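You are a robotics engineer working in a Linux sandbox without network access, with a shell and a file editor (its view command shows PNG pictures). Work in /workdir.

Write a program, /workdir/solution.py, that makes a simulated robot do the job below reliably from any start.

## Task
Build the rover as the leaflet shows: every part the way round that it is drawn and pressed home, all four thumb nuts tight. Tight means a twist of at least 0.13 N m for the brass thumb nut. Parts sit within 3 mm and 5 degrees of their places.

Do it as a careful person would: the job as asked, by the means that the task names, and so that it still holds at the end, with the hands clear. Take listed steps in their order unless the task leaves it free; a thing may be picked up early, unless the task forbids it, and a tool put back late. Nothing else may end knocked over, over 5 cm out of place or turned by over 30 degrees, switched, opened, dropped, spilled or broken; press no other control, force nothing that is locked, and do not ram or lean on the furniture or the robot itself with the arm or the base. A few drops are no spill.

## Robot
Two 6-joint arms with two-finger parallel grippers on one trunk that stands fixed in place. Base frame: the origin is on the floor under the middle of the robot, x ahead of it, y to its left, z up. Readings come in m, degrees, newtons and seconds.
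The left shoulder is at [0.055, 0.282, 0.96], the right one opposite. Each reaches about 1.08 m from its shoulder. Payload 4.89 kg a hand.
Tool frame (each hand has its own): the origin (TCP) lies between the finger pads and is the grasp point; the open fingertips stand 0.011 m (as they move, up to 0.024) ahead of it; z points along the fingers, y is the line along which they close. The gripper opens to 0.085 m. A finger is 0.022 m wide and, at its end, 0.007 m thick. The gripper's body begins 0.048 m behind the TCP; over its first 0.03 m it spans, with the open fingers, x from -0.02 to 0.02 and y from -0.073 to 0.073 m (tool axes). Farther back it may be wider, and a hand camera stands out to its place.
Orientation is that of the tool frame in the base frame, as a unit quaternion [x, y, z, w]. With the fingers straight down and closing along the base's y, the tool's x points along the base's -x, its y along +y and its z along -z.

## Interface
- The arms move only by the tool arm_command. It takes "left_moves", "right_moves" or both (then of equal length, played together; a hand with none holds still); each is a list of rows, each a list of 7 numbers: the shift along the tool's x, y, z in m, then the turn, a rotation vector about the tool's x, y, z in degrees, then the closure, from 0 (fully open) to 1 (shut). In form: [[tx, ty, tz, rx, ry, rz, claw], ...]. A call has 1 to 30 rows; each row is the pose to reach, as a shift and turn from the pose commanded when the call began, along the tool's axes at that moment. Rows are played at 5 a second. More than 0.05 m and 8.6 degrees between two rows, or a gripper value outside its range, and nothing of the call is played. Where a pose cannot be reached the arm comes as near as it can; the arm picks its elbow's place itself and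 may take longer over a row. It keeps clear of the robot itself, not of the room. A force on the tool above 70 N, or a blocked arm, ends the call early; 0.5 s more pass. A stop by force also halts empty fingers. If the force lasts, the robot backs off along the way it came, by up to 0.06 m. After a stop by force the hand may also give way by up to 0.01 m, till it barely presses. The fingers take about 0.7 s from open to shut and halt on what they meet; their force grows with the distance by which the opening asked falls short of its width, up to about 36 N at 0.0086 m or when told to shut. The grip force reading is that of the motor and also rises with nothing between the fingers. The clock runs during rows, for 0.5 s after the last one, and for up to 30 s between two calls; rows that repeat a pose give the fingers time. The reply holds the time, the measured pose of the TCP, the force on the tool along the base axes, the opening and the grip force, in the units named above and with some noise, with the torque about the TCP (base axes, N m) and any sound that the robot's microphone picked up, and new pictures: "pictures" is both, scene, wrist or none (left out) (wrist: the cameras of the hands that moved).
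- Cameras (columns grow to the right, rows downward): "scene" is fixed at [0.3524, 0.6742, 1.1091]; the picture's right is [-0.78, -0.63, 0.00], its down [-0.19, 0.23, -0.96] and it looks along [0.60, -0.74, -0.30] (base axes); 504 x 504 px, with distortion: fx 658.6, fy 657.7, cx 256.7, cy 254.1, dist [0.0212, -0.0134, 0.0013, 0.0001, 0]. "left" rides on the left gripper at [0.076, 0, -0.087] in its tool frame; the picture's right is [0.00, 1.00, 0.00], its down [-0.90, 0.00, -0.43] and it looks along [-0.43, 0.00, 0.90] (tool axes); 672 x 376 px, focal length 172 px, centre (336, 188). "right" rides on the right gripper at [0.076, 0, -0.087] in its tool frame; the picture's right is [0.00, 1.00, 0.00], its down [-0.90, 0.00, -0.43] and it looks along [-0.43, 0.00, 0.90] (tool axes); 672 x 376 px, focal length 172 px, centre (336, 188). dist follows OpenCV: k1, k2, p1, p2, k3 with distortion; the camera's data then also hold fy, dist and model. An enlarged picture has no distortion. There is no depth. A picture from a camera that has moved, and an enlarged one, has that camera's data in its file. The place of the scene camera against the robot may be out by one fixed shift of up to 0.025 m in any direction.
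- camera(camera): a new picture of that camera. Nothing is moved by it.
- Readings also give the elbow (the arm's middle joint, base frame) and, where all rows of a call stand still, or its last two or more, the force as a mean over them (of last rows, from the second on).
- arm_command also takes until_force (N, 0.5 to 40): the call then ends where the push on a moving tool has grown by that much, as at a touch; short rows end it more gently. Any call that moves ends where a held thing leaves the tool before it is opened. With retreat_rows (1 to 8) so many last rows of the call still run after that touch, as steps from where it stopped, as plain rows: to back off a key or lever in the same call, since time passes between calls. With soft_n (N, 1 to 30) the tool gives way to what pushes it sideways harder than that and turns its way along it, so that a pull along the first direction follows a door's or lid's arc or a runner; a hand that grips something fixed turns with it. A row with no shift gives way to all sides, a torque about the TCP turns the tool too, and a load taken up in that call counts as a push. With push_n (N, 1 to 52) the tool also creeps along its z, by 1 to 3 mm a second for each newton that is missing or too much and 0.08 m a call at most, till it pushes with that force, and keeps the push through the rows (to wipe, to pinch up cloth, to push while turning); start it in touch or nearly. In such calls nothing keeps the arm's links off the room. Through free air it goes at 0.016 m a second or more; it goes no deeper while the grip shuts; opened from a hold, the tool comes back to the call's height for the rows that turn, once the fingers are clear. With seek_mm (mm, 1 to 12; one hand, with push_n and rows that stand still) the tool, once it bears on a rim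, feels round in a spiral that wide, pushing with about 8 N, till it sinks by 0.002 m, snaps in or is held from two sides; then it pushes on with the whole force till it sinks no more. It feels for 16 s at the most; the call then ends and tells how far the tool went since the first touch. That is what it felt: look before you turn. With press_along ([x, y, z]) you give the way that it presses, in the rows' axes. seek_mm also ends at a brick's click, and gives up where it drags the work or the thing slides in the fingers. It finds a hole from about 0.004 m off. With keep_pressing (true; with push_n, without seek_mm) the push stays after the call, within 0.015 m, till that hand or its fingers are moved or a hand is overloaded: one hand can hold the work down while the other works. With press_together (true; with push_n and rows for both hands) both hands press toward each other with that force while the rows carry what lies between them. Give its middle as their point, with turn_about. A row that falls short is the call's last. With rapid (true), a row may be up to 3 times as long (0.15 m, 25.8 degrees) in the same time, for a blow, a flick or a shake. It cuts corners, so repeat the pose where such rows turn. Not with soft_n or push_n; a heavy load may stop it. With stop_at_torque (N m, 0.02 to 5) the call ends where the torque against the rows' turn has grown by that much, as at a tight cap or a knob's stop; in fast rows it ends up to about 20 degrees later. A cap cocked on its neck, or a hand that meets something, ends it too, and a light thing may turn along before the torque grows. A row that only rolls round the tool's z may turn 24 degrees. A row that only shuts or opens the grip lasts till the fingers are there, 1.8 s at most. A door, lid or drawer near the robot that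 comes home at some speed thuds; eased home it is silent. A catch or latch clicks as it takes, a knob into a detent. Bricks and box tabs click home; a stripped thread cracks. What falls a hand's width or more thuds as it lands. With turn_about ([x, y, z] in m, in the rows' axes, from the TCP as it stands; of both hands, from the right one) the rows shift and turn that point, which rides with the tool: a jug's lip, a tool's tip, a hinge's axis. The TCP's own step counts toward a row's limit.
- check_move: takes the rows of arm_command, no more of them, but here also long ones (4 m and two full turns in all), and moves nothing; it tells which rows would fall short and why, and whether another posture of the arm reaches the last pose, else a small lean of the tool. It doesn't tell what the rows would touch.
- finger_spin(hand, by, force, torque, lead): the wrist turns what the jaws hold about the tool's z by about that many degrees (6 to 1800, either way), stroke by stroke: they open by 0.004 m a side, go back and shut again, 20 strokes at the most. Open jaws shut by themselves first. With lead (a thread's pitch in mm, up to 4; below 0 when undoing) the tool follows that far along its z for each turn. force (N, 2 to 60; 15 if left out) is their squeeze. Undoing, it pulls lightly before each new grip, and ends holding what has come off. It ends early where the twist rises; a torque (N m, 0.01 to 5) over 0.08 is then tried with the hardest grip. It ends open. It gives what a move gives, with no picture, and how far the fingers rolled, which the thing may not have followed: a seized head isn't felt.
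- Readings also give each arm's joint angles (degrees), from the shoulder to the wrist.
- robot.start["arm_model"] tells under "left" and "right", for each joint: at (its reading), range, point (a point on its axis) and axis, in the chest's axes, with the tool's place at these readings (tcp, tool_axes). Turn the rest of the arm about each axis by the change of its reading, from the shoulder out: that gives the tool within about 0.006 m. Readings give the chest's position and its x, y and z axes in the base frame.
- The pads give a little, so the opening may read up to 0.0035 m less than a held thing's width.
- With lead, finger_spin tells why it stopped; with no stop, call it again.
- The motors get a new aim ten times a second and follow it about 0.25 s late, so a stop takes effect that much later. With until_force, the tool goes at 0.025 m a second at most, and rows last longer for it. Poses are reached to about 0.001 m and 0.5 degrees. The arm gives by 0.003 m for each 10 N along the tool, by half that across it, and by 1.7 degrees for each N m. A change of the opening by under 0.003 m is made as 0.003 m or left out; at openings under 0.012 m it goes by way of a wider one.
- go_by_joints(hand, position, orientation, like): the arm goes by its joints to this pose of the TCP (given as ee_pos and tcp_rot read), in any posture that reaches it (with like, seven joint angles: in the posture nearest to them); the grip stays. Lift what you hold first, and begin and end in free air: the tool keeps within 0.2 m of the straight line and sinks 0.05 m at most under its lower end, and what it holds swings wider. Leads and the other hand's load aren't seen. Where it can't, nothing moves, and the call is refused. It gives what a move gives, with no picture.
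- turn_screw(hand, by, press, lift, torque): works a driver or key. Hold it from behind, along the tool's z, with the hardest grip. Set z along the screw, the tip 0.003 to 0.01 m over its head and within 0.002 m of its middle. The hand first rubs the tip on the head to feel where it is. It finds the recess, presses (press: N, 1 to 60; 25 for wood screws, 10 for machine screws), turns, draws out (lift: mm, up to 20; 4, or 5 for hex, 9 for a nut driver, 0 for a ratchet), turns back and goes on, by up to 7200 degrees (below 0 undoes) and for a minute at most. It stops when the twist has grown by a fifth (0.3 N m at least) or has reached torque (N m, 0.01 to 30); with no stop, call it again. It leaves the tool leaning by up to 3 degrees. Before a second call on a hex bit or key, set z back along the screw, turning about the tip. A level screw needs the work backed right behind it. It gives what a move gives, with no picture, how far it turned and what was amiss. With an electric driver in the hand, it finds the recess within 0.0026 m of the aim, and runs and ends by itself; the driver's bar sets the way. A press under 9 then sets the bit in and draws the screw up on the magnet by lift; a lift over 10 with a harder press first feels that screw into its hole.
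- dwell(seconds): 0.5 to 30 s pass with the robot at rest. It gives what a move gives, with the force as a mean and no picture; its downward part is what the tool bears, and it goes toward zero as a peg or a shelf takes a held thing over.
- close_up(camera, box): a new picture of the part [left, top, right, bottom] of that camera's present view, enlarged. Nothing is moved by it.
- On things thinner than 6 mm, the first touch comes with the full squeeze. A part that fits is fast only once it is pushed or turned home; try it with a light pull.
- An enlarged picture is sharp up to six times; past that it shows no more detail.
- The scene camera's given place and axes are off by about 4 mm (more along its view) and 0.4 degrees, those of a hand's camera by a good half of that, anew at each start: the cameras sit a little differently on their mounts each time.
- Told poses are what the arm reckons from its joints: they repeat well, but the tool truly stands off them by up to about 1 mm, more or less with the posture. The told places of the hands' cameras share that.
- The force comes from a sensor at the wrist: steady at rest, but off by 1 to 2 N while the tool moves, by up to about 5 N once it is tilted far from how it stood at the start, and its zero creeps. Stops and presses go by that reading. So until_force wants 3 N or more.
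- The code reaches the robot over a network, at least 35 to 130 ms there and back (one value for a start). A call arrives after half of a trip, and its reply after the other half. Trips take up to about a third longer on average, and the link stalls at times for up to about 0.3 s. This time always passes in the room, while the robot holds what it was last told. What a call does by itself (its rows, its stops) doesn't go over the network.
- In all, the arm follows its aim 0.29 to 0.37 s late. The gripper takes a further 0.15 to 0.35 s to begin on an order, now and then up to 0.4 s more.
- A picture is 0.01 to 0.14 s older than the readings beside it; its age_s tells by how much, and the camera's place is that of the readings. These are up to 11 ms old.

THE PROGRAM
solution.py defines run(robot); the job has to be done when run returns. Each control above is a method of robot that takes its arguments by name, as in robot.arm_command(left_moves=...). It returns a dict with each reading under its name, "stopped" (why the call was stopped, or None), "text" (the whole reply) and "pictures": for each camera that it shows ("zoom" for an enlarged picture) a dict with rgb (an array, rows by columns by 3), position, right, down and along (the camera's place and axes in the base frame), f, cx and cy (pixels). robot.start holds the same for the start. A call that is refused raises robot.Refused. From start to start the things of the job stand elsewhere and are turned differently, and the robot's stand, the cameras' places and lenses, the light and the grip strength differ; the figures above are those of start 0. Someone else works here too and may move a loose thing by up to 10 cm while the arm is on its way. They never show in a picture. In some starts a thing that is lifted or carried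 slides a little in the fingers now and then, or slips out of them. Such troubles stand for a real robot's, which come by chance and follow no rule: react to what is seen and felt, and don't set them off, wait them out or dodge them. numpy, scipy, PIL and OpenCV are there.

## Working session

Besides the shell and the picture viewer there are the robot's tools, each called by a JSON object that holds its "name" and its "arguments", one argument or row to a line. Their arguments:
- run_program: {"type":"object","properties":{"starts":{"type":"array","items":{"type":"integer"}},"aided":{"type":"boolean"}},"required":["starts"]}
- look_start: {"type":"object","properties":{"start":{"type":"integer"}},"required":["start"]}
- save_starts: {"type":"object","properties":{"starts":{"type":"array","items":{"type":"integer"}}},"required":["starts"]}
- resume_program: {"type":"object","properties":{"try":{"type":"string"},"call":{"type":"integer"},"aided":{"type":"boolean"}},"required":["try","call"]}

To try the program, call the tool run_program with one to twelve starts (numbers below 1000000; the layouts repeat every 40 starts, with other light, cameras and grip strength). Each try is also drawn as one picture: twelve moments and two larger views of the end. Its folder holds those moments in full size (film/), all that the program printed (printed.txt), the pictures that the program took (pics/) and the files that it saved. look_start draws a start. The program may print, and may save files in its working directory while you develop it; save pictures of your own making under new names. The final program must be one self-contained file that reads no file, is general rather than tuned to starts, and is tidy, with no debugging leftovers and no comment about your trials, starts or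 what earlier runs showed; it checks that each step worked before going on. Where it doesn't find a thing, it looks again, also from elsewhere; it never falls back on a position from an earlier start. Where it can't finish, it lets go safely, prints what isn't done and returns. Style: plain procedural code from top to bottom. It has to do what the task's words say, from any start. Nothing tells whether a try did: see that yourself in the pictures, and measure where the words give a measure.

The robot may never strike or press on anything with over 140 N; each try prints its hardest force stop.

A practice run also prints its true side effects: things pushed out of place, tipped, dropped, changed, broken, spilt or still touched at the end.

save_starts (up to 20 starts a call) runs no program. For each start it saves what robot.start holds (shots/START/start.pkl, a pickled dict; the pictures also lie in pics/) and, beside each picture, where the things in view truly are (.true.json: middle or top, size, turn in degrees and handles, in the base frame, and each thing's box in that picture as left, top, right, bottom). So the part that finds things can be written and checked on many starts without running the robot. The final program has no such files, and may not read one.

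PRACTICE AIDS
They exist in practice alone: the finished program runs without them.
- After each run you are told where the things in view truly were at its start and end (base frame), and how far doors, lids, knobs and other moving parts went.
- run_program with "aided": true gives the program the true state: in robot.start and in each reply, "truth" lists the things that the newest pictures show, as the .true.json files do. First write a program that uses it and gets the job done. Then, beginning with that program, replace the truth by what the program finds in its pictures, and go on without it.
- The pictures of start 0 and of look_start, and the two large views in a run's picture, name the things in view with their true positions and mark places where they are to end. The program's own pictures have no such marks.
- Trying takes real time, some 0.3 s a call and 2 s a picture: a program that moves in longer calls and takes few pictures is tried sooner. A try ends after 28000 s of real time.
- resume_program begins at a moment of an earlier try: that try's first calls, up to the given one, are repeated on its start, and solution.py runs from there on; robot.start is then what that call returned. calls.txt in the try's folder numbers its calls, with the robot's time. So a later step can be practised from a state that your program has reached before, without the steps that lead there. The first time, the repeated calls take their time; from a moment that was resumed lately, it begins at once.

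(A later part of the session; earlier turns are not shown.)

View /workdir/tmp/a.png

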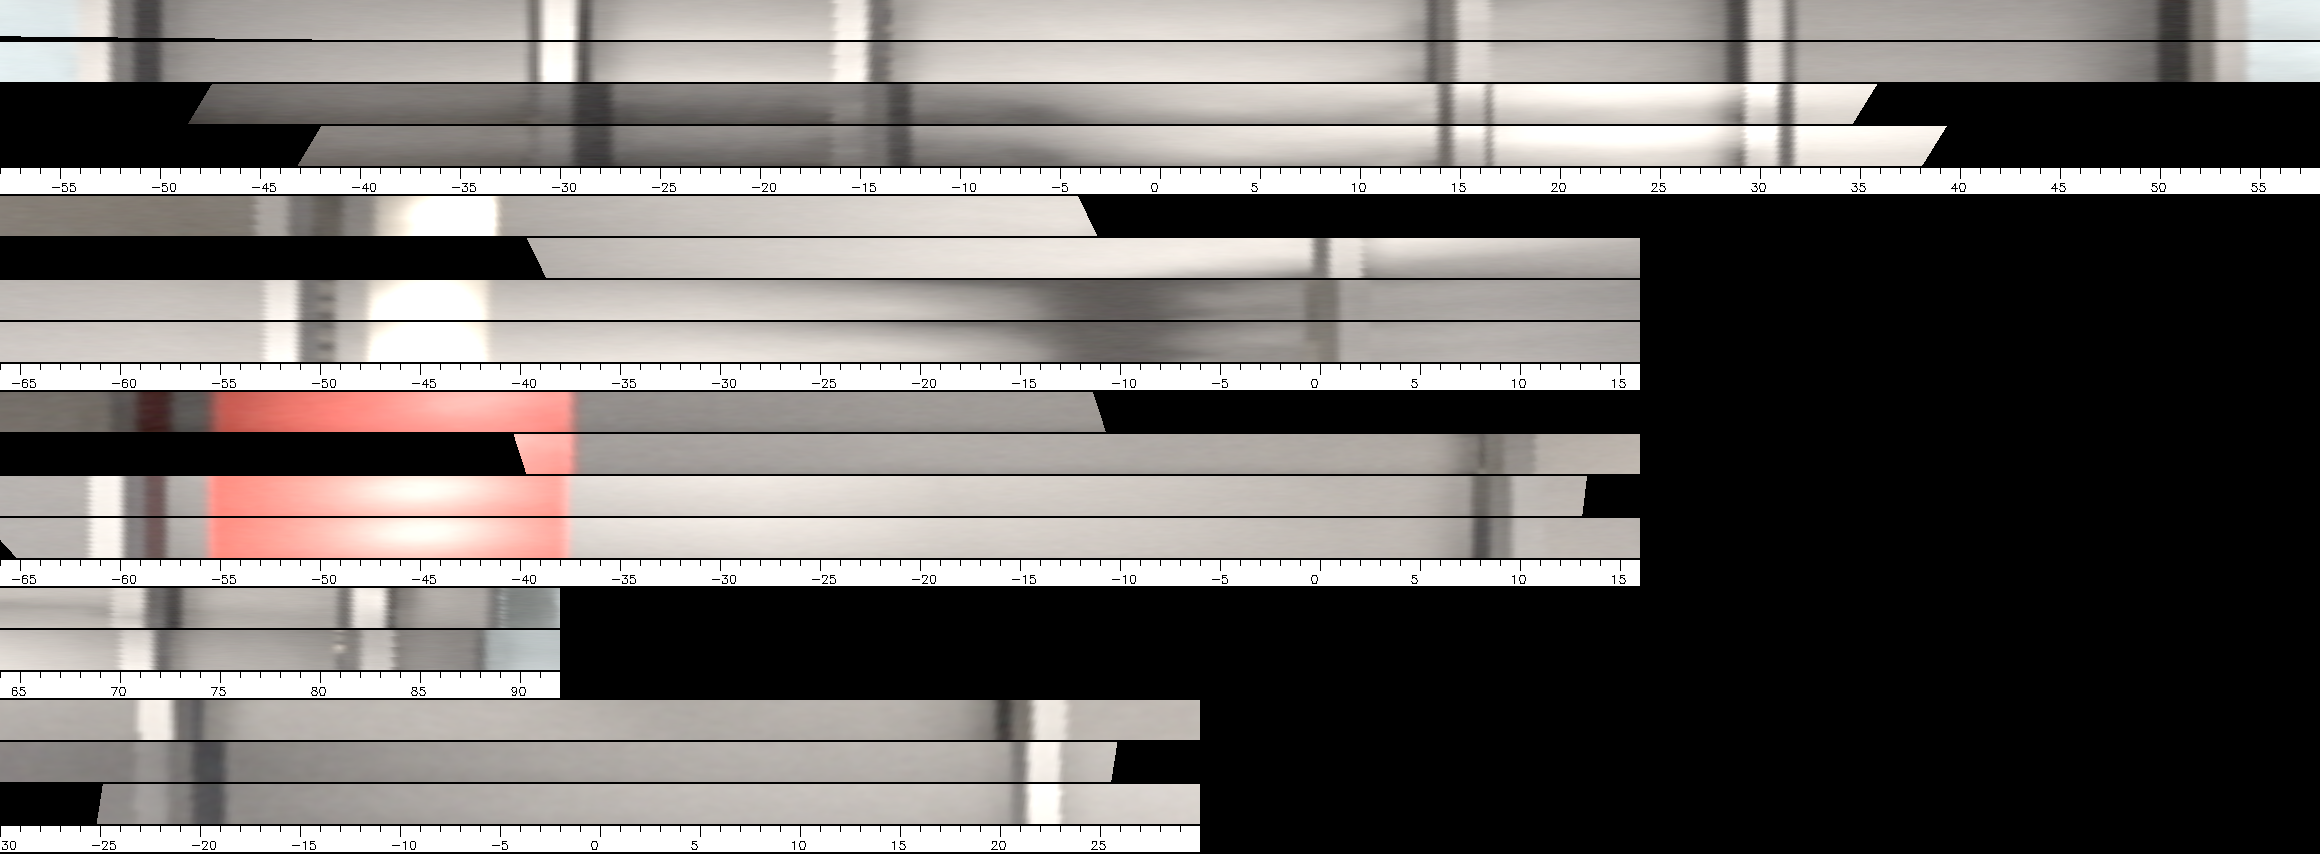

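```bash
cd /workdir; ls; ls src dev runs
```

```text
dev
pics
runs
shots
solution.py
src
start0
tmp
tools_truth.py
dev:
core.py
data.py
det.py
e1.py
exp0.py
fit0.py
kin0.py
lib0.py
m1.py
m2.py
m3.py
m4.py
m5.py
m6.py
m7.py
m8.py
m9.py
mont.py
mot1.py
pf2.py
t1.py
t2.py
t3.py

runs:
003_start3
004_start3
005_start0
005_start1
006_start0
006_start1
006_start2
006_start3
007_start10
007_start11
007_start12
007_start13
007_start14
007_start15
007_start4
007_start5
007_start6
007_start7
007_start8
007_start9
008_start16
008_start17
008_start18
008_start19
008_start20
008_start21
008_start22
008_start23
008_start24
008_start25
008_start26
008_start27
009_start28
009_start29
009_start30
009_start31
009_start32
009_start33
009_start34
009_start35
009_start36
009_start37
009_start38
009_start39
010_start34
011_start34
012_start34
013_start34

src:
a_geometry.py
b_solids.py
c_parts.py
d_vision.py
```

```bash
cd /workdir; cat src/a_geometry.py src/b_solids.py src/c_parts.py
```

```text
import functools

import cv2
import numpy as np
from scipy import ndimage
from scipy.spatial import ConvexHull
from scipy.spatial.transform import Rotation

# ---------------------------------------------------------------- frames

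MM = 0.001
X, Y, Z = np.eye(3)
inv = np.linalg.inv


def norm(v):
    return np.sqrt((np.asarray(v, float) ** 2).sum(-1))


def unit(v):
    return np.asarray(v, float) / np.maximum(norm(v), 1e-12)[..., None]


def shift(x=0.0, y=0.0, z=0.0):
    pose = np.eye(4)
    pose[:3, 3] = x, y, z
    return pose


def turn(axis, degrees):
    pose = np.eye(4)
    pose[:3, :3] = cv2.Rodrigues(np.radians(degrees) * np.asarray(axis, float))[0]
    return pose


def placed(pose, point):
    """The same orientation, at another point."""
    pose = pose.copy()
    pose[:3, 3] = point
    return pose


def apply(pose, points):
    return np.asarray(points, float) @ pose[:3, :3].T + pose[:3, 3]


def rotvec(pose):
    return np.degrees(Rotation.from_matrix(pose[:3, :3]).as_rotvec())


def swing(a, b):
    """The smallest turn that takes direction a to direction b."""
    axis = np.cross(a, b)
    return turn(unit(axis), np.degrees(np.arctan2(norm(axis), np.dot(a, b))))


def heading(v):
    return np.degrees(np.arctan2(v[1], v[0]))


def angle(a, b):
    return np.degrees(np.arccos(np.clip(np.dot(unit(a), unit(b)), -1, 1)))


def wrap(degrees):
    return (degrees + 180.0) % 360.0 - 180.0


DOWN = turn(Y, 180)


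def tool_down(yaw, lean=0.0, toward=0.0):
    """Fingers down, rolled by yaw, then leant so that they point a little toward a heading."""
    axis = np.array([np.sin(np.radians(toward)), -np.cos(np.radians(toward)), 0.0])
    return turn(axis, lean) @ turn(Z, yaw) @ DOWN


# ---------------------------------------------------------------- arm kinematics

HANDS = ("left", "right")
SIDE = {"left": 1.0, "right": -1.0}
OTHER = {"left": "right", "right": "left"}
UPPER_ARM, FOREARM = 0.4254, 0.392


def posture(hand, pose):
    """Elbow-up arm for a tool pose: stretch (m), wrist angles (degrees) and points along the links."""
    side = SIDE[hand]
    base = np.array([0.06, 0.42 * side, 0.96])
    y, z = pose[:3, 1], pose[:3, 2]
    wrist = pose[:3, 3] - 0.242 * z
    to_wrist = wrist - base
    swivel = np.arctan2(to_wrist[1], to_wrist[0]) + side * np.arcsin(min(1.0, 0.134 / norm(to_wrist[:2])))
    ahead = np.array([np.cos(swivel), np.sin(swivel), 0.0])
    across = np.array([-ahead[1], ahead[0], 0.0])
    link = unit(np.cross(z, across))
    knuckle = wrist - 0.1 * link
    out, up = (knuckle - base) @ ahead, knuckle[2] - base[2]
    stretch = np.hypot(out, up)
    bend = np.arccos(np.clip((stretch**2 - UPPER_ARM**2 - FOREARM**2) / (2 * UPPER_ARM * FOREARM), -1, 1))
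    raised = np.arctan2(up, out) + np.arctan2(FOREARM * np.sin(bend), UPPER_ARM + FOREARM * np.cos(bend))
    zero = np.cross(link, z)
    return {
        "stretch": stretch,
        "pitch": np.degrees(np.arctan2(link[2], link @ ahead) + np.pi / 2 - raised + bend),
        "yaw": np.degrees(np.arccos(np.clip(-side * (z @ across), -1, 1))),
        "roll": np.degrees(np.arctan2(np.cross(zero, y) @ z, zero @ y)),
        "wrist": wrist,
        "knuckle": knuckle,
        "forearm": base + out * ahead + up * Z,
        "elbow": base + UPPER_ARM * (np.cos(raised) * ahead + np.sin(raised) * Z),
    }


# ---------------------------------------------------------------- shapes (sizes in mm)


def hull(colour, corners):
    """A convex solid: its faces, and its edges with the faces on either side."""
    corners = np.asarray(corners, float) * MM
    shell = ConvexHull(corners)
    planes, face = np.unique(np.round(shell.equations, 7), axis=0, return_inverse=True)
    own, opposite = np.nonzero(face[:, None] < face[shell.neighbors])
    sides = planes[np.stack([face[own], face[shell.neighbors[own, opposite]]], 1), :3]
    middle = (corners.min(0) + corners.max(0)) / 2
    return {
        "colour": colour,
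        "corners": corners,
        "normals": planes[:, :3],
        "offsets": -planes[:, 3],
        "edges": shell.simplices[own[:, None], (opposite[:, None] + [1, 2]) % 3],
        "sides": sides,
        "crisp": (sides[:, 0] * sides[:, 1]).sum(1) < 0.6,
        "middle": middle,
        "radius": norm(corners - middle).max(),
    }


def block(colour, x, y, z, bevel=0.0):
    """A box; each of x, y, z is a span, or a width about zero."""
    spans = np.array([(-v / 2, v / 2) if np.isscalar(v) else v for v in (x, y, z)], float)
    signs = np.array([[a, b, c] for a in (-1, 1) for b in (-1, 1) for c in (-1, 1)])
    half = abs(spans[:, 1] - spans[:, 0]) / 2
    insets = bevel * (1 - np.eye(3)) if bevel else np.zeros((1, 3))
    return hull(colour, np.vstack([spans.mean(1) + signs * (half - inset) for inset in insets]))


def rod(colour, profile, axis=2, at=(0, 0), facets=20):
    """A round solid about an axis, from (place along the axis, diameter) pairs."""
    around = np.linspace(0, 2 * np.pi, facets, endpoint=False)
    circle = np.stack([np.cos(around), np.sin(around)], 1) / (1 + np.cos(np.pi / facets))
    return hull(colour, np.vstack([np.insert(at + circle * width, axis, place, 1) for place, width in profile]))


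def frame(colour, at, inner, wall, z):
    """Four walls round a rectangular socket."""
    (x, y), (a, b) = at, np.array(inner) / 2
    return [block(colour, (x + s * a, x + s * (a + wall)), (y - b - wall, y + b + wall), z) for s in (-1, 1)] + [
        block(colour, (x - a, x + a), (y + s * b, y + s * (b + wall)), z) for s in (-1, 1)
    ]


def plate(colour, width, length, z, radius):
    """A flat plate with rounded corners."""
    arc = np.radians(np.linspace(0, 90, 5))
    quarter = np.stack([np.cos(arc), np.sin(arc)], 1) * radius + [width / 2 - radius, length / 2 - radius]
    return hull(colour, [[a * x, b * y, h] for x, y in quarter for a in (-1, 1) for b in (-1, 1) for h in z])


def cast(solids, origin, rays):
    """Where unit rays first meet the solids: distance, index of the solid (-1 for none) and face normal."""
    depth, which, facing = np.full(len(rays), np.inf), np.full(len(rays), -1), np.zeros((len(rays), 3))
    for index, solid in enumerate(solids):
        to_middle = solid["middle"] - origin
        near = np.flatnonzero(to_middle @ to_middle - (rays @ to_middle) ** 2 < solid["radius"] ** 2)
        if not len(near):
            continue
        slope = rays[near] @ solid["normals"].T + 1e-12
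        reach = (solid["offsets"] - solid["normals"] @ origin) / slope
        entries = np.where(slope < 0, reach, -np.inf)
        entry = entries.max(1)
        hit = (entry > 0) & (entry < np.where(slope > 0, reach, np.inf).min(1)) & (entry < depth[near])
        depth[near[hit]], which[near[hit]] = entry[hit], index
        facing[near[hit]] = solid["normals"][entries[hit].argmax(1)]
    return depth, which, facing


def moved(solids, pose):
    """The solids, put at a pose."""
    spin = pose[:3, :3].T
    return [
        {
            **solid,
            "corners": apply(pose, solid["corners"]),
            "middle": apply(pose, solid["middle"]),
            "normals": solid["normals"] @ spin,
            "offsets": solid["offsets"] + solid["normals"] @ spin @ pose[:3, 3],
            "sides": solid["sides"] @ spin,
        }
        for solid in solids
    ]


# ---------------------------------------------------------------- the kit
# Each part is described as it sits in the rover: y forward, z up.

TABLE = 0.74
POSTS = [(-37, -76), (37, -76), (-37, 42), (37, 42)]


def chassis_shape():
    solids = [plate("black", 108, 176, (13, 17), 10), block("steel", 24, (-49.5, -42.5), (17, 17.3))]
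    solids += frame("black", (0, -26), (27.4, 49.6), 2, (17, 22))
    solids += frame("black", (0, 77), (40.6, 8.6), 2.5, (17, 23))
    for x, colour in ((42, "red"), (-42, "blue")):
        solids += frame("black", (x, -26), (20.4, 67.4), 2, (17, 22))
        solids.append(block(colour, (x - 8.5, x + 8.5), (-57, -39), (17, 17.3)))
    for post in POSTS:
        solids.append(rod("black", [(17, 4.4), (45, 4.4)], at=post, facets=10))
        solids.append(rod("steel", [(45, 4.8), (53.3, 4.8), (54, 3.4)], at=post, facets=10))
    return solids


def battery_shape():
    def section(y, inset):
        rim = [(12 - inset, 8.5 - inset), (13 - inset, 7.5 - inset)]
        return [[a * x, y, 8.5 + b * z] for x, z in rim for a in (-1, 1) for b in (-1, 1)]

    return [
        hull("orange", section(-12.6, 0) + section(23, 0) + section(24, 1)),
        hull("black", section(-12.6, 0) + section(-20, 0) + section(-21, 1)),
        rod("steel", [(-24, 7.8), (-21, 7.8)], 1, (6.2, 8.5), 8),
        rod("steel", [(-24, 5.2), (-21, 5.2)], 1, (-6.2, 8.5), 8),
    ]


def motor_shape(colour, side):
    return [
        block("yellow", 19, (-9, 33), (0, 22.5), 1),
        block("yellow", 19, (-33, -9), (0, 3), 0.5),
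        rod("steel", [(-24, 18.6), (-9, 18.6)], 1, (0, 12)),
        rod(colour, [(-33, 16), (-31.5, 18.6), (-24, 18.6)], 1, (0, 12)),
        rod("black", [(side * 9.5, 5.6), (side * 9.55, 5.6)], 0, (20, 11), 12),
    ]


def wheel_shape():
    """About the z axis, the axle pointing down."""
    return [
        rod("black", [(-10, 52.3), (-7.8, 56), (7.8, 56), (10, 52.3)], facets=32),
        rod("yellow", [(-10.1, 42), (10.1, 42)], facets=24),
        rod("yellow", [(-15, 9.2), (-10.1, 9.2)], facets=12),
        rod("steel", [(-26, 3.4), (-25.2, 5), (-15, 5)], facets=12),
    ]


def deck_shape():
    solids = [block("teal", 96, 160, (0, 3))]
    solids += [rod("hole", [(-0.05, 6), (3.05, 6)], at=(x, y + 8), facets=12) for x, y in POSTS]
    solids += frame("black", (0, -6), (12.6, 40.6), 3, (3, 14)) + frame("black", (0, 70), (14.6, 8.6), 2.2, (3, 11))
    return solids + [rod("black", [(3, 14.6), (10, 14.6)], at=(0, -64)), rod("hole", [(9, 8.4), (10.05, 8.4)], at=(0, -64))]


def board_shape():
    return [
        plate("red", 42.2, 58, (0, 1.6), 1.5),
        block("black", 12, 40, (-10, 0)),
        block("steel", 12, (-30, -16), (1.6, 11.6), 0.3),
        block("black", 12.5, (0, 12), (1.6, 2.5)),
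        block("black", (18.2, 20.6), (-20, 26), (1.6, 10.2)),
        block("black", (-20.6, -18.2), (-20, 26), (1.6, 10.2)),
    ]


def sensor_shape():
    solids = [block("black", 14, 8, (-7, 0), 0.4), block("black", 20.4, 13, (0, 3.8), 0.3)]
    solids.append(block("blue", 44.8, (-5.3, -3.9), (3.8, 24)))
    for x in (-13, 13):
        solids += [rod("grey", [(-3.9, 16), (8.2, 16)], 1, (x, 14)), rod("black", [(8, 12), (8.25, 12)], 1, (x, 14))]
    return solids


def tray_shape(colour):
    return [block(colour, 213, 273, (0, 5))] + frame(colour, (0, 0), (213, 273), 3.7, (0, 10))


def white_tray_shape():
    pegs = [rod("black", [(5, 4), (15, 4)], at=(x, -11), facets=8) for x in (-80, -30, 20, 70)]
    return tray_shape("white") + pegs + [block("black", (x - 3, x + 3), (34, 126), (5, 17)) for x in (-45, 45)]


def tan_tray_shape():
    solids = tray_shape("tan") + [rod("black", [(5, 14.6), (12, 14.6)], at=(30, 105))]
    solids += frame("black", (-50, 105), (14.6, 8.6), 2.2, (5, 13)) + frame("black", (-45, 5), (40.8, 8.8), 2.5, (5, 12))
    return solids + frame("black", (68, -50), (12.8, 40.8), 2.8, (5, 16.5))


SHAPES = {
    "chassis": chassis_shape(),
    "bumper": [block("red", 84, 15, (0, 12), 1.3), block("red", 40, 8, (-6, 0), 0.3)],
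    "battery": battery_shape(),
    "red motor": motor_shape("red", 1),
    "blue motor": motor_shape("blue", -1),
    "wheel": wheel_shape(),
    "spacer": [rod("white", [(-14, 12.9), (14, 12.9)]), rod("black", [(-14.05, 5.7), (14.05, 5.7)], facets=12)],
    "deck": deck_shape(),
    "nut": [
        rod("brass", [(2.5, 19.8), (11, 19.8)]),
        rod("brass", [(0, 12), (2.5, 12)]),
        rod("black", [(-0.05, 5.4), (11.05, 5.4)], facets=12),
    ],
    "board": board_shape(),
    "lamp": [
        rod("black", [(-6.2, 6.4), (-5.5, 7.8), (0, 7.8)], facets=12),
        rod("black", [(0, 17.8), (5, 17.8)]),
        rod("orange", [(5, 17), (16, 16.6), (20.6, 12.1)]),
    ],
    "sensor": sensor_shape(),
    "white tray": white_tray_shape(),
    "tan tray": tan_tray_shape(),
}


# ---------------------------------------------------------------- the gripper


def fingertip(opening):
    """How far the fingertips stand ahead of the TCP at an opening (both in mm)."""
    return np.sqrt(57.5**2 - (opening / 2 - 5.7) ** 2) - 33.6


def closure(opening):
    """The claw value that gives an opening in mm."""
    return float(np.interp(opening, [0, 13.2, 25.2, 43.2, 60, 85.2], [1, 0.85, 0.7, 0.5, 0.3, 0]))


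@functools.cache
def gripper_shape(opening):
    """The two pads first, then the links, the body and the camera, in the tool's frame."""
    a, t = opening / 2, fingertip(opening)
    knee = np.array([0.62 * a + 9.7, 0.62 * t - 57])
    links = [
        (7.5, [(a + 7, t - 6), (a + 11.5, t - 7), (a + 13.5, t - 13), (a + 13.5, t - 50), (a + 7, t - 50)]),
        (13.5, [(a + 1.5, t - 42), (a + 8, t - 38), (a + 28, t - 44), (a + 32, t - 51), (a + 26, t - 58), (a + 3, t - 52)]),
        (13.5, [(a + 2, t - 46), (a + 14, t - 46), (19, -78), (8, -78)]),
        (17.8, [knee + [-6.5, 3], knee + [6.5, 3], (7, -84), (20, -84)]),
        (11, [(a + 20, t - 52), (a + 32, t - 50), (0.4 * a + 59, t - 96), (0.4 * a + 52, t - 103), (28, -92), (28, -76)]),
    ]
    pad = [(7.5, t), (10, t - 1), (11, t - 3.5), (11, t - 37.5)]
    solids = [hull("black", [[b * x, s * y, z] for x, z in pad for b in (-1, 1) for y in (a, a + 7.3)]) for s in (-1, 1)]
    solids += [hull("black", [[b * x, s * y, z] for y, z in side for b in (-1, 1)]) for x, side in links for s in (-1, 1)]
    return solids + [
        hull("black", [[b * 17, s * y, z] for y, z in ((18, -48), (40, -76), (38, -100)) for b in (-1, 1) for s in (-1, 1)]),
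        rod("black", [(-96, 66), (-101, 76), (-190, 78)], facets=12),
        block("black", (-54, -30), 33, (-119, -81)),
        hull("black", [[x, y, z] for x, z in ((36, -115), (36, -127), (75, -100), (75, -111)) for y in (-7, 7)]),
        hull("black", [[x, y, z] for x, z in ((65, -92), (86, -81), (99, -104), (77, -116)) for y in (-16, 16)]),
    ]
```

```bash
cd /workdir; cat src/d_vision.py dev/core.py dev/mot1.py dev/exp0.py dev/e1.py
```

```text
# ---------------------------------------------------------------- fitting shapes to pictures

MOUNT = np.array([[0, -0.9024, -0.4308, 0.076], [1, 0, 0, 0], [0, -0.4308, 0.9024, -0.087], [0, 0, 0, 1.0]])
CORRECTION = {hand: np.eye(4) for hand in HANDS}

# Per colour: log red/green, log blue/green, and how light it is where that can be told (else nan).
PALETTE = {
    "red": (1.25, 0.0, np.nan),
    "orange": (0.62, -0.95, np.nan),
    "yellow": (0.22, -1.3, np.nan),
    "brass": (0.28, -0.75, np.nan),
    "blue": (-0.38, 0.65, np.nan),
    "teal": (-0.95, 0.0, np.nan),
    "tan": (0.22, -0.26, np.nan),
    "white": (0.02, -0.05, 0.3),
    "steel": (0.03, -0.06, np.nan),
    "grey": (0.0, 0.0, np.nan),
    "black": (0.03, -0.03, -1.2),
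    "hole": (0.0, 0.0, np.nan),
    "": (0.0, 0.0, np.nan),
}
COLOURS = list(PALETTE)
TINTS = np.array(list(PALETTE.values()))
BLACK, NOTHING = COLOURS.index("black"), COLOURS.index("")


def lens(picture):
    """The camera's pose for a picture."""
    return picture["camera"] @ CORRECTION[picture["hand"]]


def pixels(picture, points):
    """Where points, given in the camera's frame, fall in the picture."""
    return points[..., :2] / np.maximum(points[..., 2:], 0.005) * picture["f"] + picture["centre"]


def inside(picture, spots, border=3):
    return ((spots > border) & (spots < np.array(picture["rgb"].shape[1::-1]) - border)).all(-1)


def sample(image, spots):
    spots = (spots - 0.5).astype(np.float32)
    return cv2.remap(image, spots[..., 0], spots[..., 1], cv2.INTER_LINEAR, borderMode=cv2.BORDER_REPLICATE)


def tint(rgb):
    logs = np.log(rgb + np.float32(12))
    return np.stack([logs[..., 0] - logs[..., 1], logs[..., 2] - logs[..., 1], np.log(rgb.mean(-1) + np.float32(12))], -1)


def outline(solids, eye, step):
    """Points on the edges that show from the eye: place, direction, and colour and facing on either side."""
    ends = np.vstack([solid["corners"][solid["edges"]] for solid in solids])
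    sides = np.vstack([solid["sides"] for solid in solids])
    front = np.einsum("eij,ej->ei", sides, eye - ends[:, 0]) > 0
    ends = ends[(front[:, 0] != front[:, 1]) | (front[:, 0] & np.concatenate([solid["crisp"] for solid in solids]))]
    along = ends[:, 1] - ends[:, 0]
    total = np.concatenate([[0], np.cumsum(norm(np.cross(along, unit(ends[:, 0] - eye))))])
    place = np.interp(np.arange(step / 2, total[-1], step), total, np.arange(len(total)))
    edge = np.minimum(place.astype(int), len(ends) - 1)
    points, along = ends[edge, 0] + along[edge] * (place - edge)[:, None], unit(along[edge])
    across = unit(np.cross(points - eye, along))
    rays = unit(points - eye + across * np.array([-0.12, 0, 0.12])[:, None, None] * MM)
    depth, which, facing = (v.reshape(3, len(points), -1) for v in cast(solids, eye, rays.reshape(-1, 3)))
    depth = np.minimum(depth[..., 0], 9.0)
    colour = np.array([COLOURS.index(solid["colour"]) for solid in solids] + [NOTHING])[which[::2, :, 0]]
    flush = (colour[0] == colour[1]) & ((facing[0] * facing[2]).sum(1) > 0.6) & (abs(depth[0] - depth[2]) < MM)
    shows = (depth[1] > norm(points - eye) - 0.2 * MM) & ~flush
    return points[shows], across[shows], colour.T[shows], facing[::2].swapaxes(0, 1)[shows]


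def edges_in(picture, solids, pose, spacing):
    """The unhidden outline of solids at a pose, in the camera's frame, with the step in tint expected across it."""
    camera = lens(picture)
    to_camera = inv(camera) @ pose
    distance = np.median([norm(apply(to_camera, solid["middle"])) for solid in solids])
    points, across, colour, facing = outline(solids, inv(to_camera)[:3, 3], spacing * distance / picture["f"])
    points, across = apply(to_camera, points), across @ to_camera[:3, :3].T
    spots = pixels(picture, points)
    keep = inside(picture, spots) & (points[:, 2] > 0.02)
    for blocker, where in picture["blockers"]:
        seen_from = inv(where) @ camera
        for aside in (-0.7 * MM, 0.7 * MM):
            rays = unit(points[keep] + aside * across[keep]) @ seen_from[:3, :3].T
            keep[keep] = cast(blocker, seen_from[:3, 3], rays)[0] > norm(points[keep]) + 0.3 * MM
    points, across, spots, colour, upward = points[keep], across[keep], spots[keep], colour[keep], facing[keep] @ pose[2, :3]
    step = TINTS[colour[:, 1]] - TINTS[colour[:, 0]]
    dark = colour == BLACK
    step[:, 2] = np.where(dark[:, 0] != dark[:, 1], 1.0 * dark[:, 0] - dark[:, 1], 0)
    alike = colour[:, 0] == colour[:, 1]
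    step[alike, 2] = 0.7 * np.diff(np.maximum(upward[alike], 0))[:, 0]
    along = np.cross(across, points)
    tangent = unit(pixels(picture, points + 1e-3 * along) - spots)
    return {"points": points, "spots": spots, "normals": tangent[:, ::-1] * [-1, 1], "colour": colour, "step": step}


def profiles(picture, edges, reach):
    """Across each edge point: offsets in pixels, and how well a real edge there suits the expected one."""
    offsets = np.arange(-reach - 2, reach + 2.1, 0.5)
    spots = edges["spots"][:, None] + edges["normals"][:, None] * offsets[:, None]
    along = edges["normals"][:, None, ::-1] * [1, -1]
    rgb = sum(sample(picture["rgb"], spots + k * along) for k in (-1.5, 0, 1.5)) / 3
    slope = norm(rgb[:, 6:-2] - rgb[:, 2:-6]) / 2
    tints = tint(rgb)
    step = tints[:, 8:] - tints[:, :-8]
    sure = np.clip(norm(edges["step"]) / 0.35, 0, 1)[:, None]
    step[..., 2] *= np.where(abs(edges["step"][:, 2:]) > 0.1, 1, 0.4)
    suits = np.clip(0.25 + 1.5 * (unit(step) * unit(edges["step"])[:, None]).sum(-1), 0.05, 1)
    peak = np.zeros(slope.shape)
    peak[:, 1:-1] = (slope[:, 1:-1] >= slope[:, :-2]) & (slope[:, 1:-1] > slope[:, 2:])
    bend = np.minimum(np.roll(slope, 1, 1) - 2 * slope + np.roll(slope, -1, 1), -1e-6)
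    exact = offsets[4:-4] + 0.25 * np.clip((np.roll(slope, 1, 1) - np.roll(slope, -1, 1)) / bend, -1, 1)
    faint = np.maximum(slope - 0.8, 0)
    return exact, peak * faint / (faint + 3) * (sure * suits + (1 - sure) * 0.6)


def nudge(twist):
    """The pose for a small shift (m) and turn (radians)."""
    return shift(*twist[:3]) @ turn(twist[3:], np.degrees(1))


def carried(pose):
    """The matrix that carries a small shift and turn from a pose's own axes into those it is given in."""
    spin = pose[:3, :3]
    return np.block([[spin, np.cross(pose[:3, 3], spin.T).T], [np.zeros((3, 3)), spin]])


def edge_term(picture, solids, pose, reach, spacing=5):
    """Edge candidates for a picture, and how each point's offset changes as the solids move before the camera."""
    edges = edges_in(picture, solids, pose, spacing)
    points, normals = edges["points"], edges["normals"]
    if len(points) < 5:
        return None
    depth = points[:, 2:]
    pull = np.hstack([normals, -(normals * points[:, :2]).sum(1, keepdims=True) / depth]) * picture["f"] / depth
    scale = max(1.0, reach * picture["f"] / np.median(depth))
    offsets, worth = profiles(picture, edges, int(min(max(scale, 3), 40)))
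    return {"slopes": np.hstack([pull, np.cross(points, pull)]), "offsets": offsets, "worth": worth, "scale": scale}


def best_step(terms, stiffness, rest):
    """Robust least squares: the unknowns that bring the edge points onto edges, held toward rest by stiffness."""
    step = np.zeros(len(rest))
    for narrow in (0.7, 0.5, 0.35, 0.25, 0.2):
        weights, pulls = stiffness.copy(), stiffness @ (rest - step)
        for term in terms:
            width = max(term["scale"] * narrow, 0.9)
            gaps = term["offsets"] - (term["slopes"] @ step)[:, None]
            worth = term["worth"] * np.exp(-0.5 * (gaps / width) ** 2)
            best = np.arange(len(gaps)), worth.argmax(1)
            weighed = term["slopes"].T * worth[best] / width**2 * 0.3
            weights += weighed @ term["slopes"]
            pulls += weighed @ gaps[best]
        step += np.linalg.solve(weights, pulls)
    return step


def fit(solids, pose, pictures, reaches=(4, 2, 1), spread=(20, 20, 20, 30, 30, 30), axes=None):
    """The pose, near the given one, at which the solids suit the pictures; spread (mm, degrees) is along axes."""
    axes = placed(np.eye(4) if axes is None else axes, pose[:3, 3])
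    stiffness = np.diag(1 / (np.array(spread) * np.repeat([MM, np.radians(1)], 3)) ** 2)
    gone = np.zeros(6)
    for reach in reaches:
        terms = []
        for picture in pictures:
            term = edge_term(picture, solids, pose, reach * MM)
            if term:
                terms.append({**term, "slopes": term["slopes"] @ carried(inv(lens(picture)) @ axes)})
        step = best_step(terms, stiffness, -gone)
        pose, gone = axes @ nudge(step) @ inv(axes) @ pose, gone + step
        axes = placed(axes, pose[:3, 3])
    return pose
import sys,glob,pickle,time,json,os
os.environ.setdefault('OMP_NUM_THREADS','1');os.environ.setdefault('OPENBLAS_NUM_THREADS','1')
sys.path.insert(0,'/workdir'); sys.path.insert(0,'/workdir/dev')
for _f in sorted(glob.glob('/workdir/src/*.py')): exec(compile(open(_f).read(),_f,'exec'))
cv2.setNumThreads(1)
from mont import mont
from data import load
from tools_truth import truth
np.set_printoptions(suppress=True,precision=2,linewidth=160)
def at(x,y,z,yaw=0,rx=0,ry=0): return shift(x,y,z)@turn(Z,yaw)@turn(X,rx)@turn(Y,ry)
def conv(p,hand=None,opening=85):
    T=np.eye(4); T[:3,0]=p['right'];T[:3,1]=p['down'];T[:3,2]=p['along'];T[:3,3]=p['position']
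    u,s,vt=np.linalg.svd(T[:3,:3]); T[:3,:3]=u@vt
    op=int(round(p['opening']*1e3)) if 'opening' in p else opening
    return dict(camera=T,hand=hand or p['hand'],f=p['f'],centre=np.array([p['cx'],p['cy']]),rgb=cv2.GaussianBlur(p['rgb'].astype(np.float32),(0,0),0.7),blockers=[(gripper_shape(op),T@inv(MOUNT))])
def draw(p,items,k=1.0,crop=None,gain=1.0):
    sp=[edges_in(p,s,T,3/k)['spots'] for s,T in items]; im=np.clip(p['rgb']*gain,0,255).astype(np.uint8); lo=np.zeros(2)
    if crop is not None and len(sp[0]):
        lo=np.maximum(sp[0].min(0)-crop,0).astype(int); hi=(sp[0].max(0)+crop).astype(int); im=im[lo[1]:hi[1],lo[0]:hi[0]]
    im=cv2.resize(im,None,fx=k,fy=k,interpolation=cv2.INTER_CUBIC)
    for uv in sp:
      for u,v in ((uv-lo)*k).astype(int):
        if 0<=v<im.shape[0] and 0<=u<im.shape[1]: im[v,u]=(0,255,0)
    return im
def ps(T): return '%s %s'%(np.round(T[:3,3]*1e3,1),np.round(Rotation.from_matrix(T[:3,:3]).as_euler('ZXY',degrees=True),2))
import warnings; warnings.filterwarnings('ignore',message='Gimbal')
import time,pickle
S={}
ARM={h:{} for h in HANDS}
def measured(hand,o=None):
    o=o or S['o']; T=np.eye(4); T[:3,:3]=Rotation.from_quat(o[hand+'_tcp_rot']).as_matrix(); T[:3,3]=o[hand+'_ee_pos']; return T
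def init(robot):
    S['robot']=robot;S['o']=robot.start
    for h in HANDS:
        ARM[h].update(pose=measured(h),claw=float(np.clip(1-robot.start[h+'_opening']/0.0853,0,1)))
def between(hand,a,b,step,degrees):
    rel=inv(a)@b
    tip=swing(Z,rel[:3,2]); tv=rotvec(tip)
    twist=heading((inv(tip)@rel)[:3,0])
    want=posture(hand,b)['roll']-posture(hand,a)['roll']
    twist+=360*round((want-twist)/360)
    n=int(max(1,np.ceil(norm(rel[:3,3])/step),np.ceil(np.hypot(norm(tv),twist)*1.03/degrees)))
    return [placed(a@turn(unit(tv),norm(tv)*s)@turn(Z,twist*s),a[:3,3]+s*(b[:3,3]-a[:3,3])) for s in np.arange(1,n+1)/n]
def go(hand,targets,claw=None,step=0.048,rapid=False,hold=0,say=False,**kw):
    arm=ARM[hand]
    if isinstance(targets,np.ndarray): targets=[targets]
    claw=arm['claw'] if claw is None else claw
    k=2.9 if rapid else 1
    poses=[];a=arm['pose']
    for b in targets:
        poses+=between(hand,a,b,step*k,8.4*k); a=b
    poses+=[a]*hold
    if rapid: kw['rapid']=True
    while poses:
        part,poses=poses[:30],poses[30:]
        rows=[]
        for p in part:
            rel=inv(arm['pose'])@p; rows.append([float(v) for v in (*rel[:3,3],*rotvec(rel),claw)])
        t0=S['o']['t']
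        o=S['o']=S['robot'].arm_command(**{hand+'_moves':rows},pictures='none',**kw)
        arm['pose']=part[-1]; arm['claw']=claw
        e=inv(arm['pose'])@measured(hand)
        if say: print(hand,len(rows),'rows dt %.1f'%(o['t']-t0),'err',np.round((measured(hand)-arm['pose'])[:3,3]*1e3,1),np.round(rotvec(e),1),'F',o[hand+'_wrist_force'],'T',o[hand+'_torque'],'open',o[hand+'_opening'],o[hand+'_gripper_force'],o['stopped'] or '',{k:v for k,v in o.items() if 'sound' in k or 'hear' in k} or '')
        if o['stopped']:
            arm['pose']=measured(hand); break
    return o
MOUNT=np.array([[0,-0.9024,-0.4308,0.076],[1,0,0,0],[0,-0.4308,0.9024,-0.087],[0,0,0,1.]])
def zoom(h,P,k):
    c=apply(inv(measured(h)@MOUNT),P); u,v=336+171.6*c[0]/c[2],188+171.6*c[1]/c[2]; w,hh=336/k,188/k
    u=np.clip(u,w,672-w); v=np.clip(v,hh,376-hh)
    o=S['robot'].close_up(camera=h,box=[float(u-w),float(v-hh),float(u+w),float(v+hh)])
    pic=o['pictures']['zoom']; pic.update(hand=h,tcp=measured(h),opening=S['o'][h+'_opening'])
    return pic

def at(x,y,z,yaw=0,rx=0,ry=0): return shift(x,y,z)@turn(Z,yaw)@turn(X,rx)@turn(Y,ry)
def tipz(w): return (-33+np.sqrt(57.5**2-(w/2-5.7)**2)-0.6)*MM
def claw_for(w): return float(np.interp(w,[0,13.2,25.2,43.2,60,85.2],[1,.85,.7,.5,.3,0]))
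def grasp(tip,closing,approach,w):
    T=np.eye(4); z=unit(approach); y=unit(closing); T[:3,:3]=np.stack([np.cross(y,z),y,z],1); T[:3,3]=np.array(tip)*MM-tipz(w)*z; return T
def up(T,h): return shift(0,0,h)@T
LOG=[]
def keep(name,pic): pic['name']=name; LOG.append(pic); pickle.dump(LOG,open('log.pkl','wb'))
def tell(tag,h,o,ref=None):
    m=measured(h,o); s=''
    if ref is not None: s='rel %s %s'%(np.round((m-ref)[:3,3]*1e3,1),np.round(rotvec(m@inv(ref)),1))
    extra=[l for l in o['text'].split('\n') if not l.startswith(('t:','left_','right_','chest'))]
    print('%s t=%.1f'%(tag,o['t']),s,'F',o[h+'_wrist_force'],'T',o[h+'_torque'],'o',o[h+'_opening'],o[h+'_gripper_force'],o['stopped'] or '',' | '.join(extra))
def raw(h,rows,tag='',ref=None,**kw):
    rows=[[float(v) for v in r]+([ARM[h]['claw']] if len(r)==6 else []) for r in rows]
    o=S['o']=S['robot'].arm_command(**{h+'_moves':rows},pictures='none',**kw); ARM[h]['claw']=rows[-1][6]
    ARM[h]['pose']=measured(h); tell(tag,h,o,ref); return o
def settle(h,T,n=2):
    go(h,T,step=0.02)
    for _ in range(n):
        m=measured(h)
        if norm((m-T)[:3,3])<0.00015 and norm(rotvec(inv(m)@T))<0.15: break
        go(h,ARM[h]['pose']@inv(m)@T)
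def grip(h,claw): return go(h,ARM[h]['pose'],claw=claw)
def travel(h,T,z=0.92,claw=None):
    a=ARM[h]['pose']; go(h,[placed(a,[*a[:2,3],max(z,a[2,3])]),placed(T,[*T[:2,3],max(z,T[2,3])]),T],claw=claw,step=0.03)
def view(h,P,az,el,dist):
    d=-np.array([np.cos(np.radians(el))*np.cos(np.radians(az)),np.cos(np.radians(el))*np.sin(np.radians(az)),np.sin(np.radians(el))])
    a=np.array([np.cos(np.radians(az)),np.sin(np.radians(az)),0]); r=np.cross(Z,a)*-1
    C=np.eye(4); C[:3,:3]=np.stack([r,np.cross(d,r),d],1); C[:3,3]=P-d*dist
    return C@turn(X,-14)@inv(MOUNT)
CH=at(.6505,.0402,.74,85.44)
def run(robot):
    init(robot); h='left'
    for name,pt,yaws in (('rear',(0,-26,20),(0,90)),('front',(0,70,20),(0,90))):
      for yaw in yaws:
        P=apply(CH,np.array(pt)*MM); T=tool_down(-yaw,0); T=placed(T,P+[0,0,.075]-T[:3,0]*.05); travel(h,T,.84)
        for q in ([(x,y,20) for x in(-42,0,42) for y in(-55,0)] if name=='rear' else [(-15,77,20),(15,77,20),(37,42,50),(-37,42,50)]):
            keep('ch',zoom(h,apply(CH,np.array(q)*MM),4))
    for name,pose,goal,g,w in (('battery',at(.5422,.3599,.745,90.64),CH@shift(0,-.027,.017),grasp((0,0,7),X,-Z,26),26),('motor',at(.5284,.2419,.745,90.74),CH@shift(.042,-.026,.017),grasp((0,8,7),X,-Z,19),19)):
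        if (pose@g)[0,0]>0: g=g@turn(Z,180)
        travel(h,up(pose@g,.05),claw=claw_for(w+10)); settle(h,pose@g); tell('at',h,S['o'],pose@g)
        tell('shut',h,grip(h,1.0),pose@g)
        travel(h,up(goal@g,.012)); settle(h,up(goal@g,.008)); tell('hover',h,S['o'],goal@g)
        keep(name+'hover',zoom(h,apply(goal,[0,0,.008]),2.5))
        for k in range(10):
            o=go(h,up(ARM[h]['pose'],-.0012),hold=2); tell('down%d'%k,h,o,goal@g)
            if o[h+'_wrist_force'][2]>25: break
        raw(h,[[0]*6]*8,'push',goal@g,push_n=30)
        raw(h,[[0]*6]*3,'still',goal@g)
        keep(name+'in',zoom(h,apply(goal,[0,0,.008]),2.5))
        for k in range(4): raw(h,[[0,0,-.001,0,0,0]]*3,'pull',goal@g)
        raw(h,[[0]*6]*8,'push',goal@g,push_n=30)
        raw(h,[[0]*6+[claw_for(w+6)]],'open',goal@g)
        go(h,up(ARM[h]['pose'],.04)); keep(name+'out',zoom(h,apply(goal,[0,0,.008]),2.5))
```

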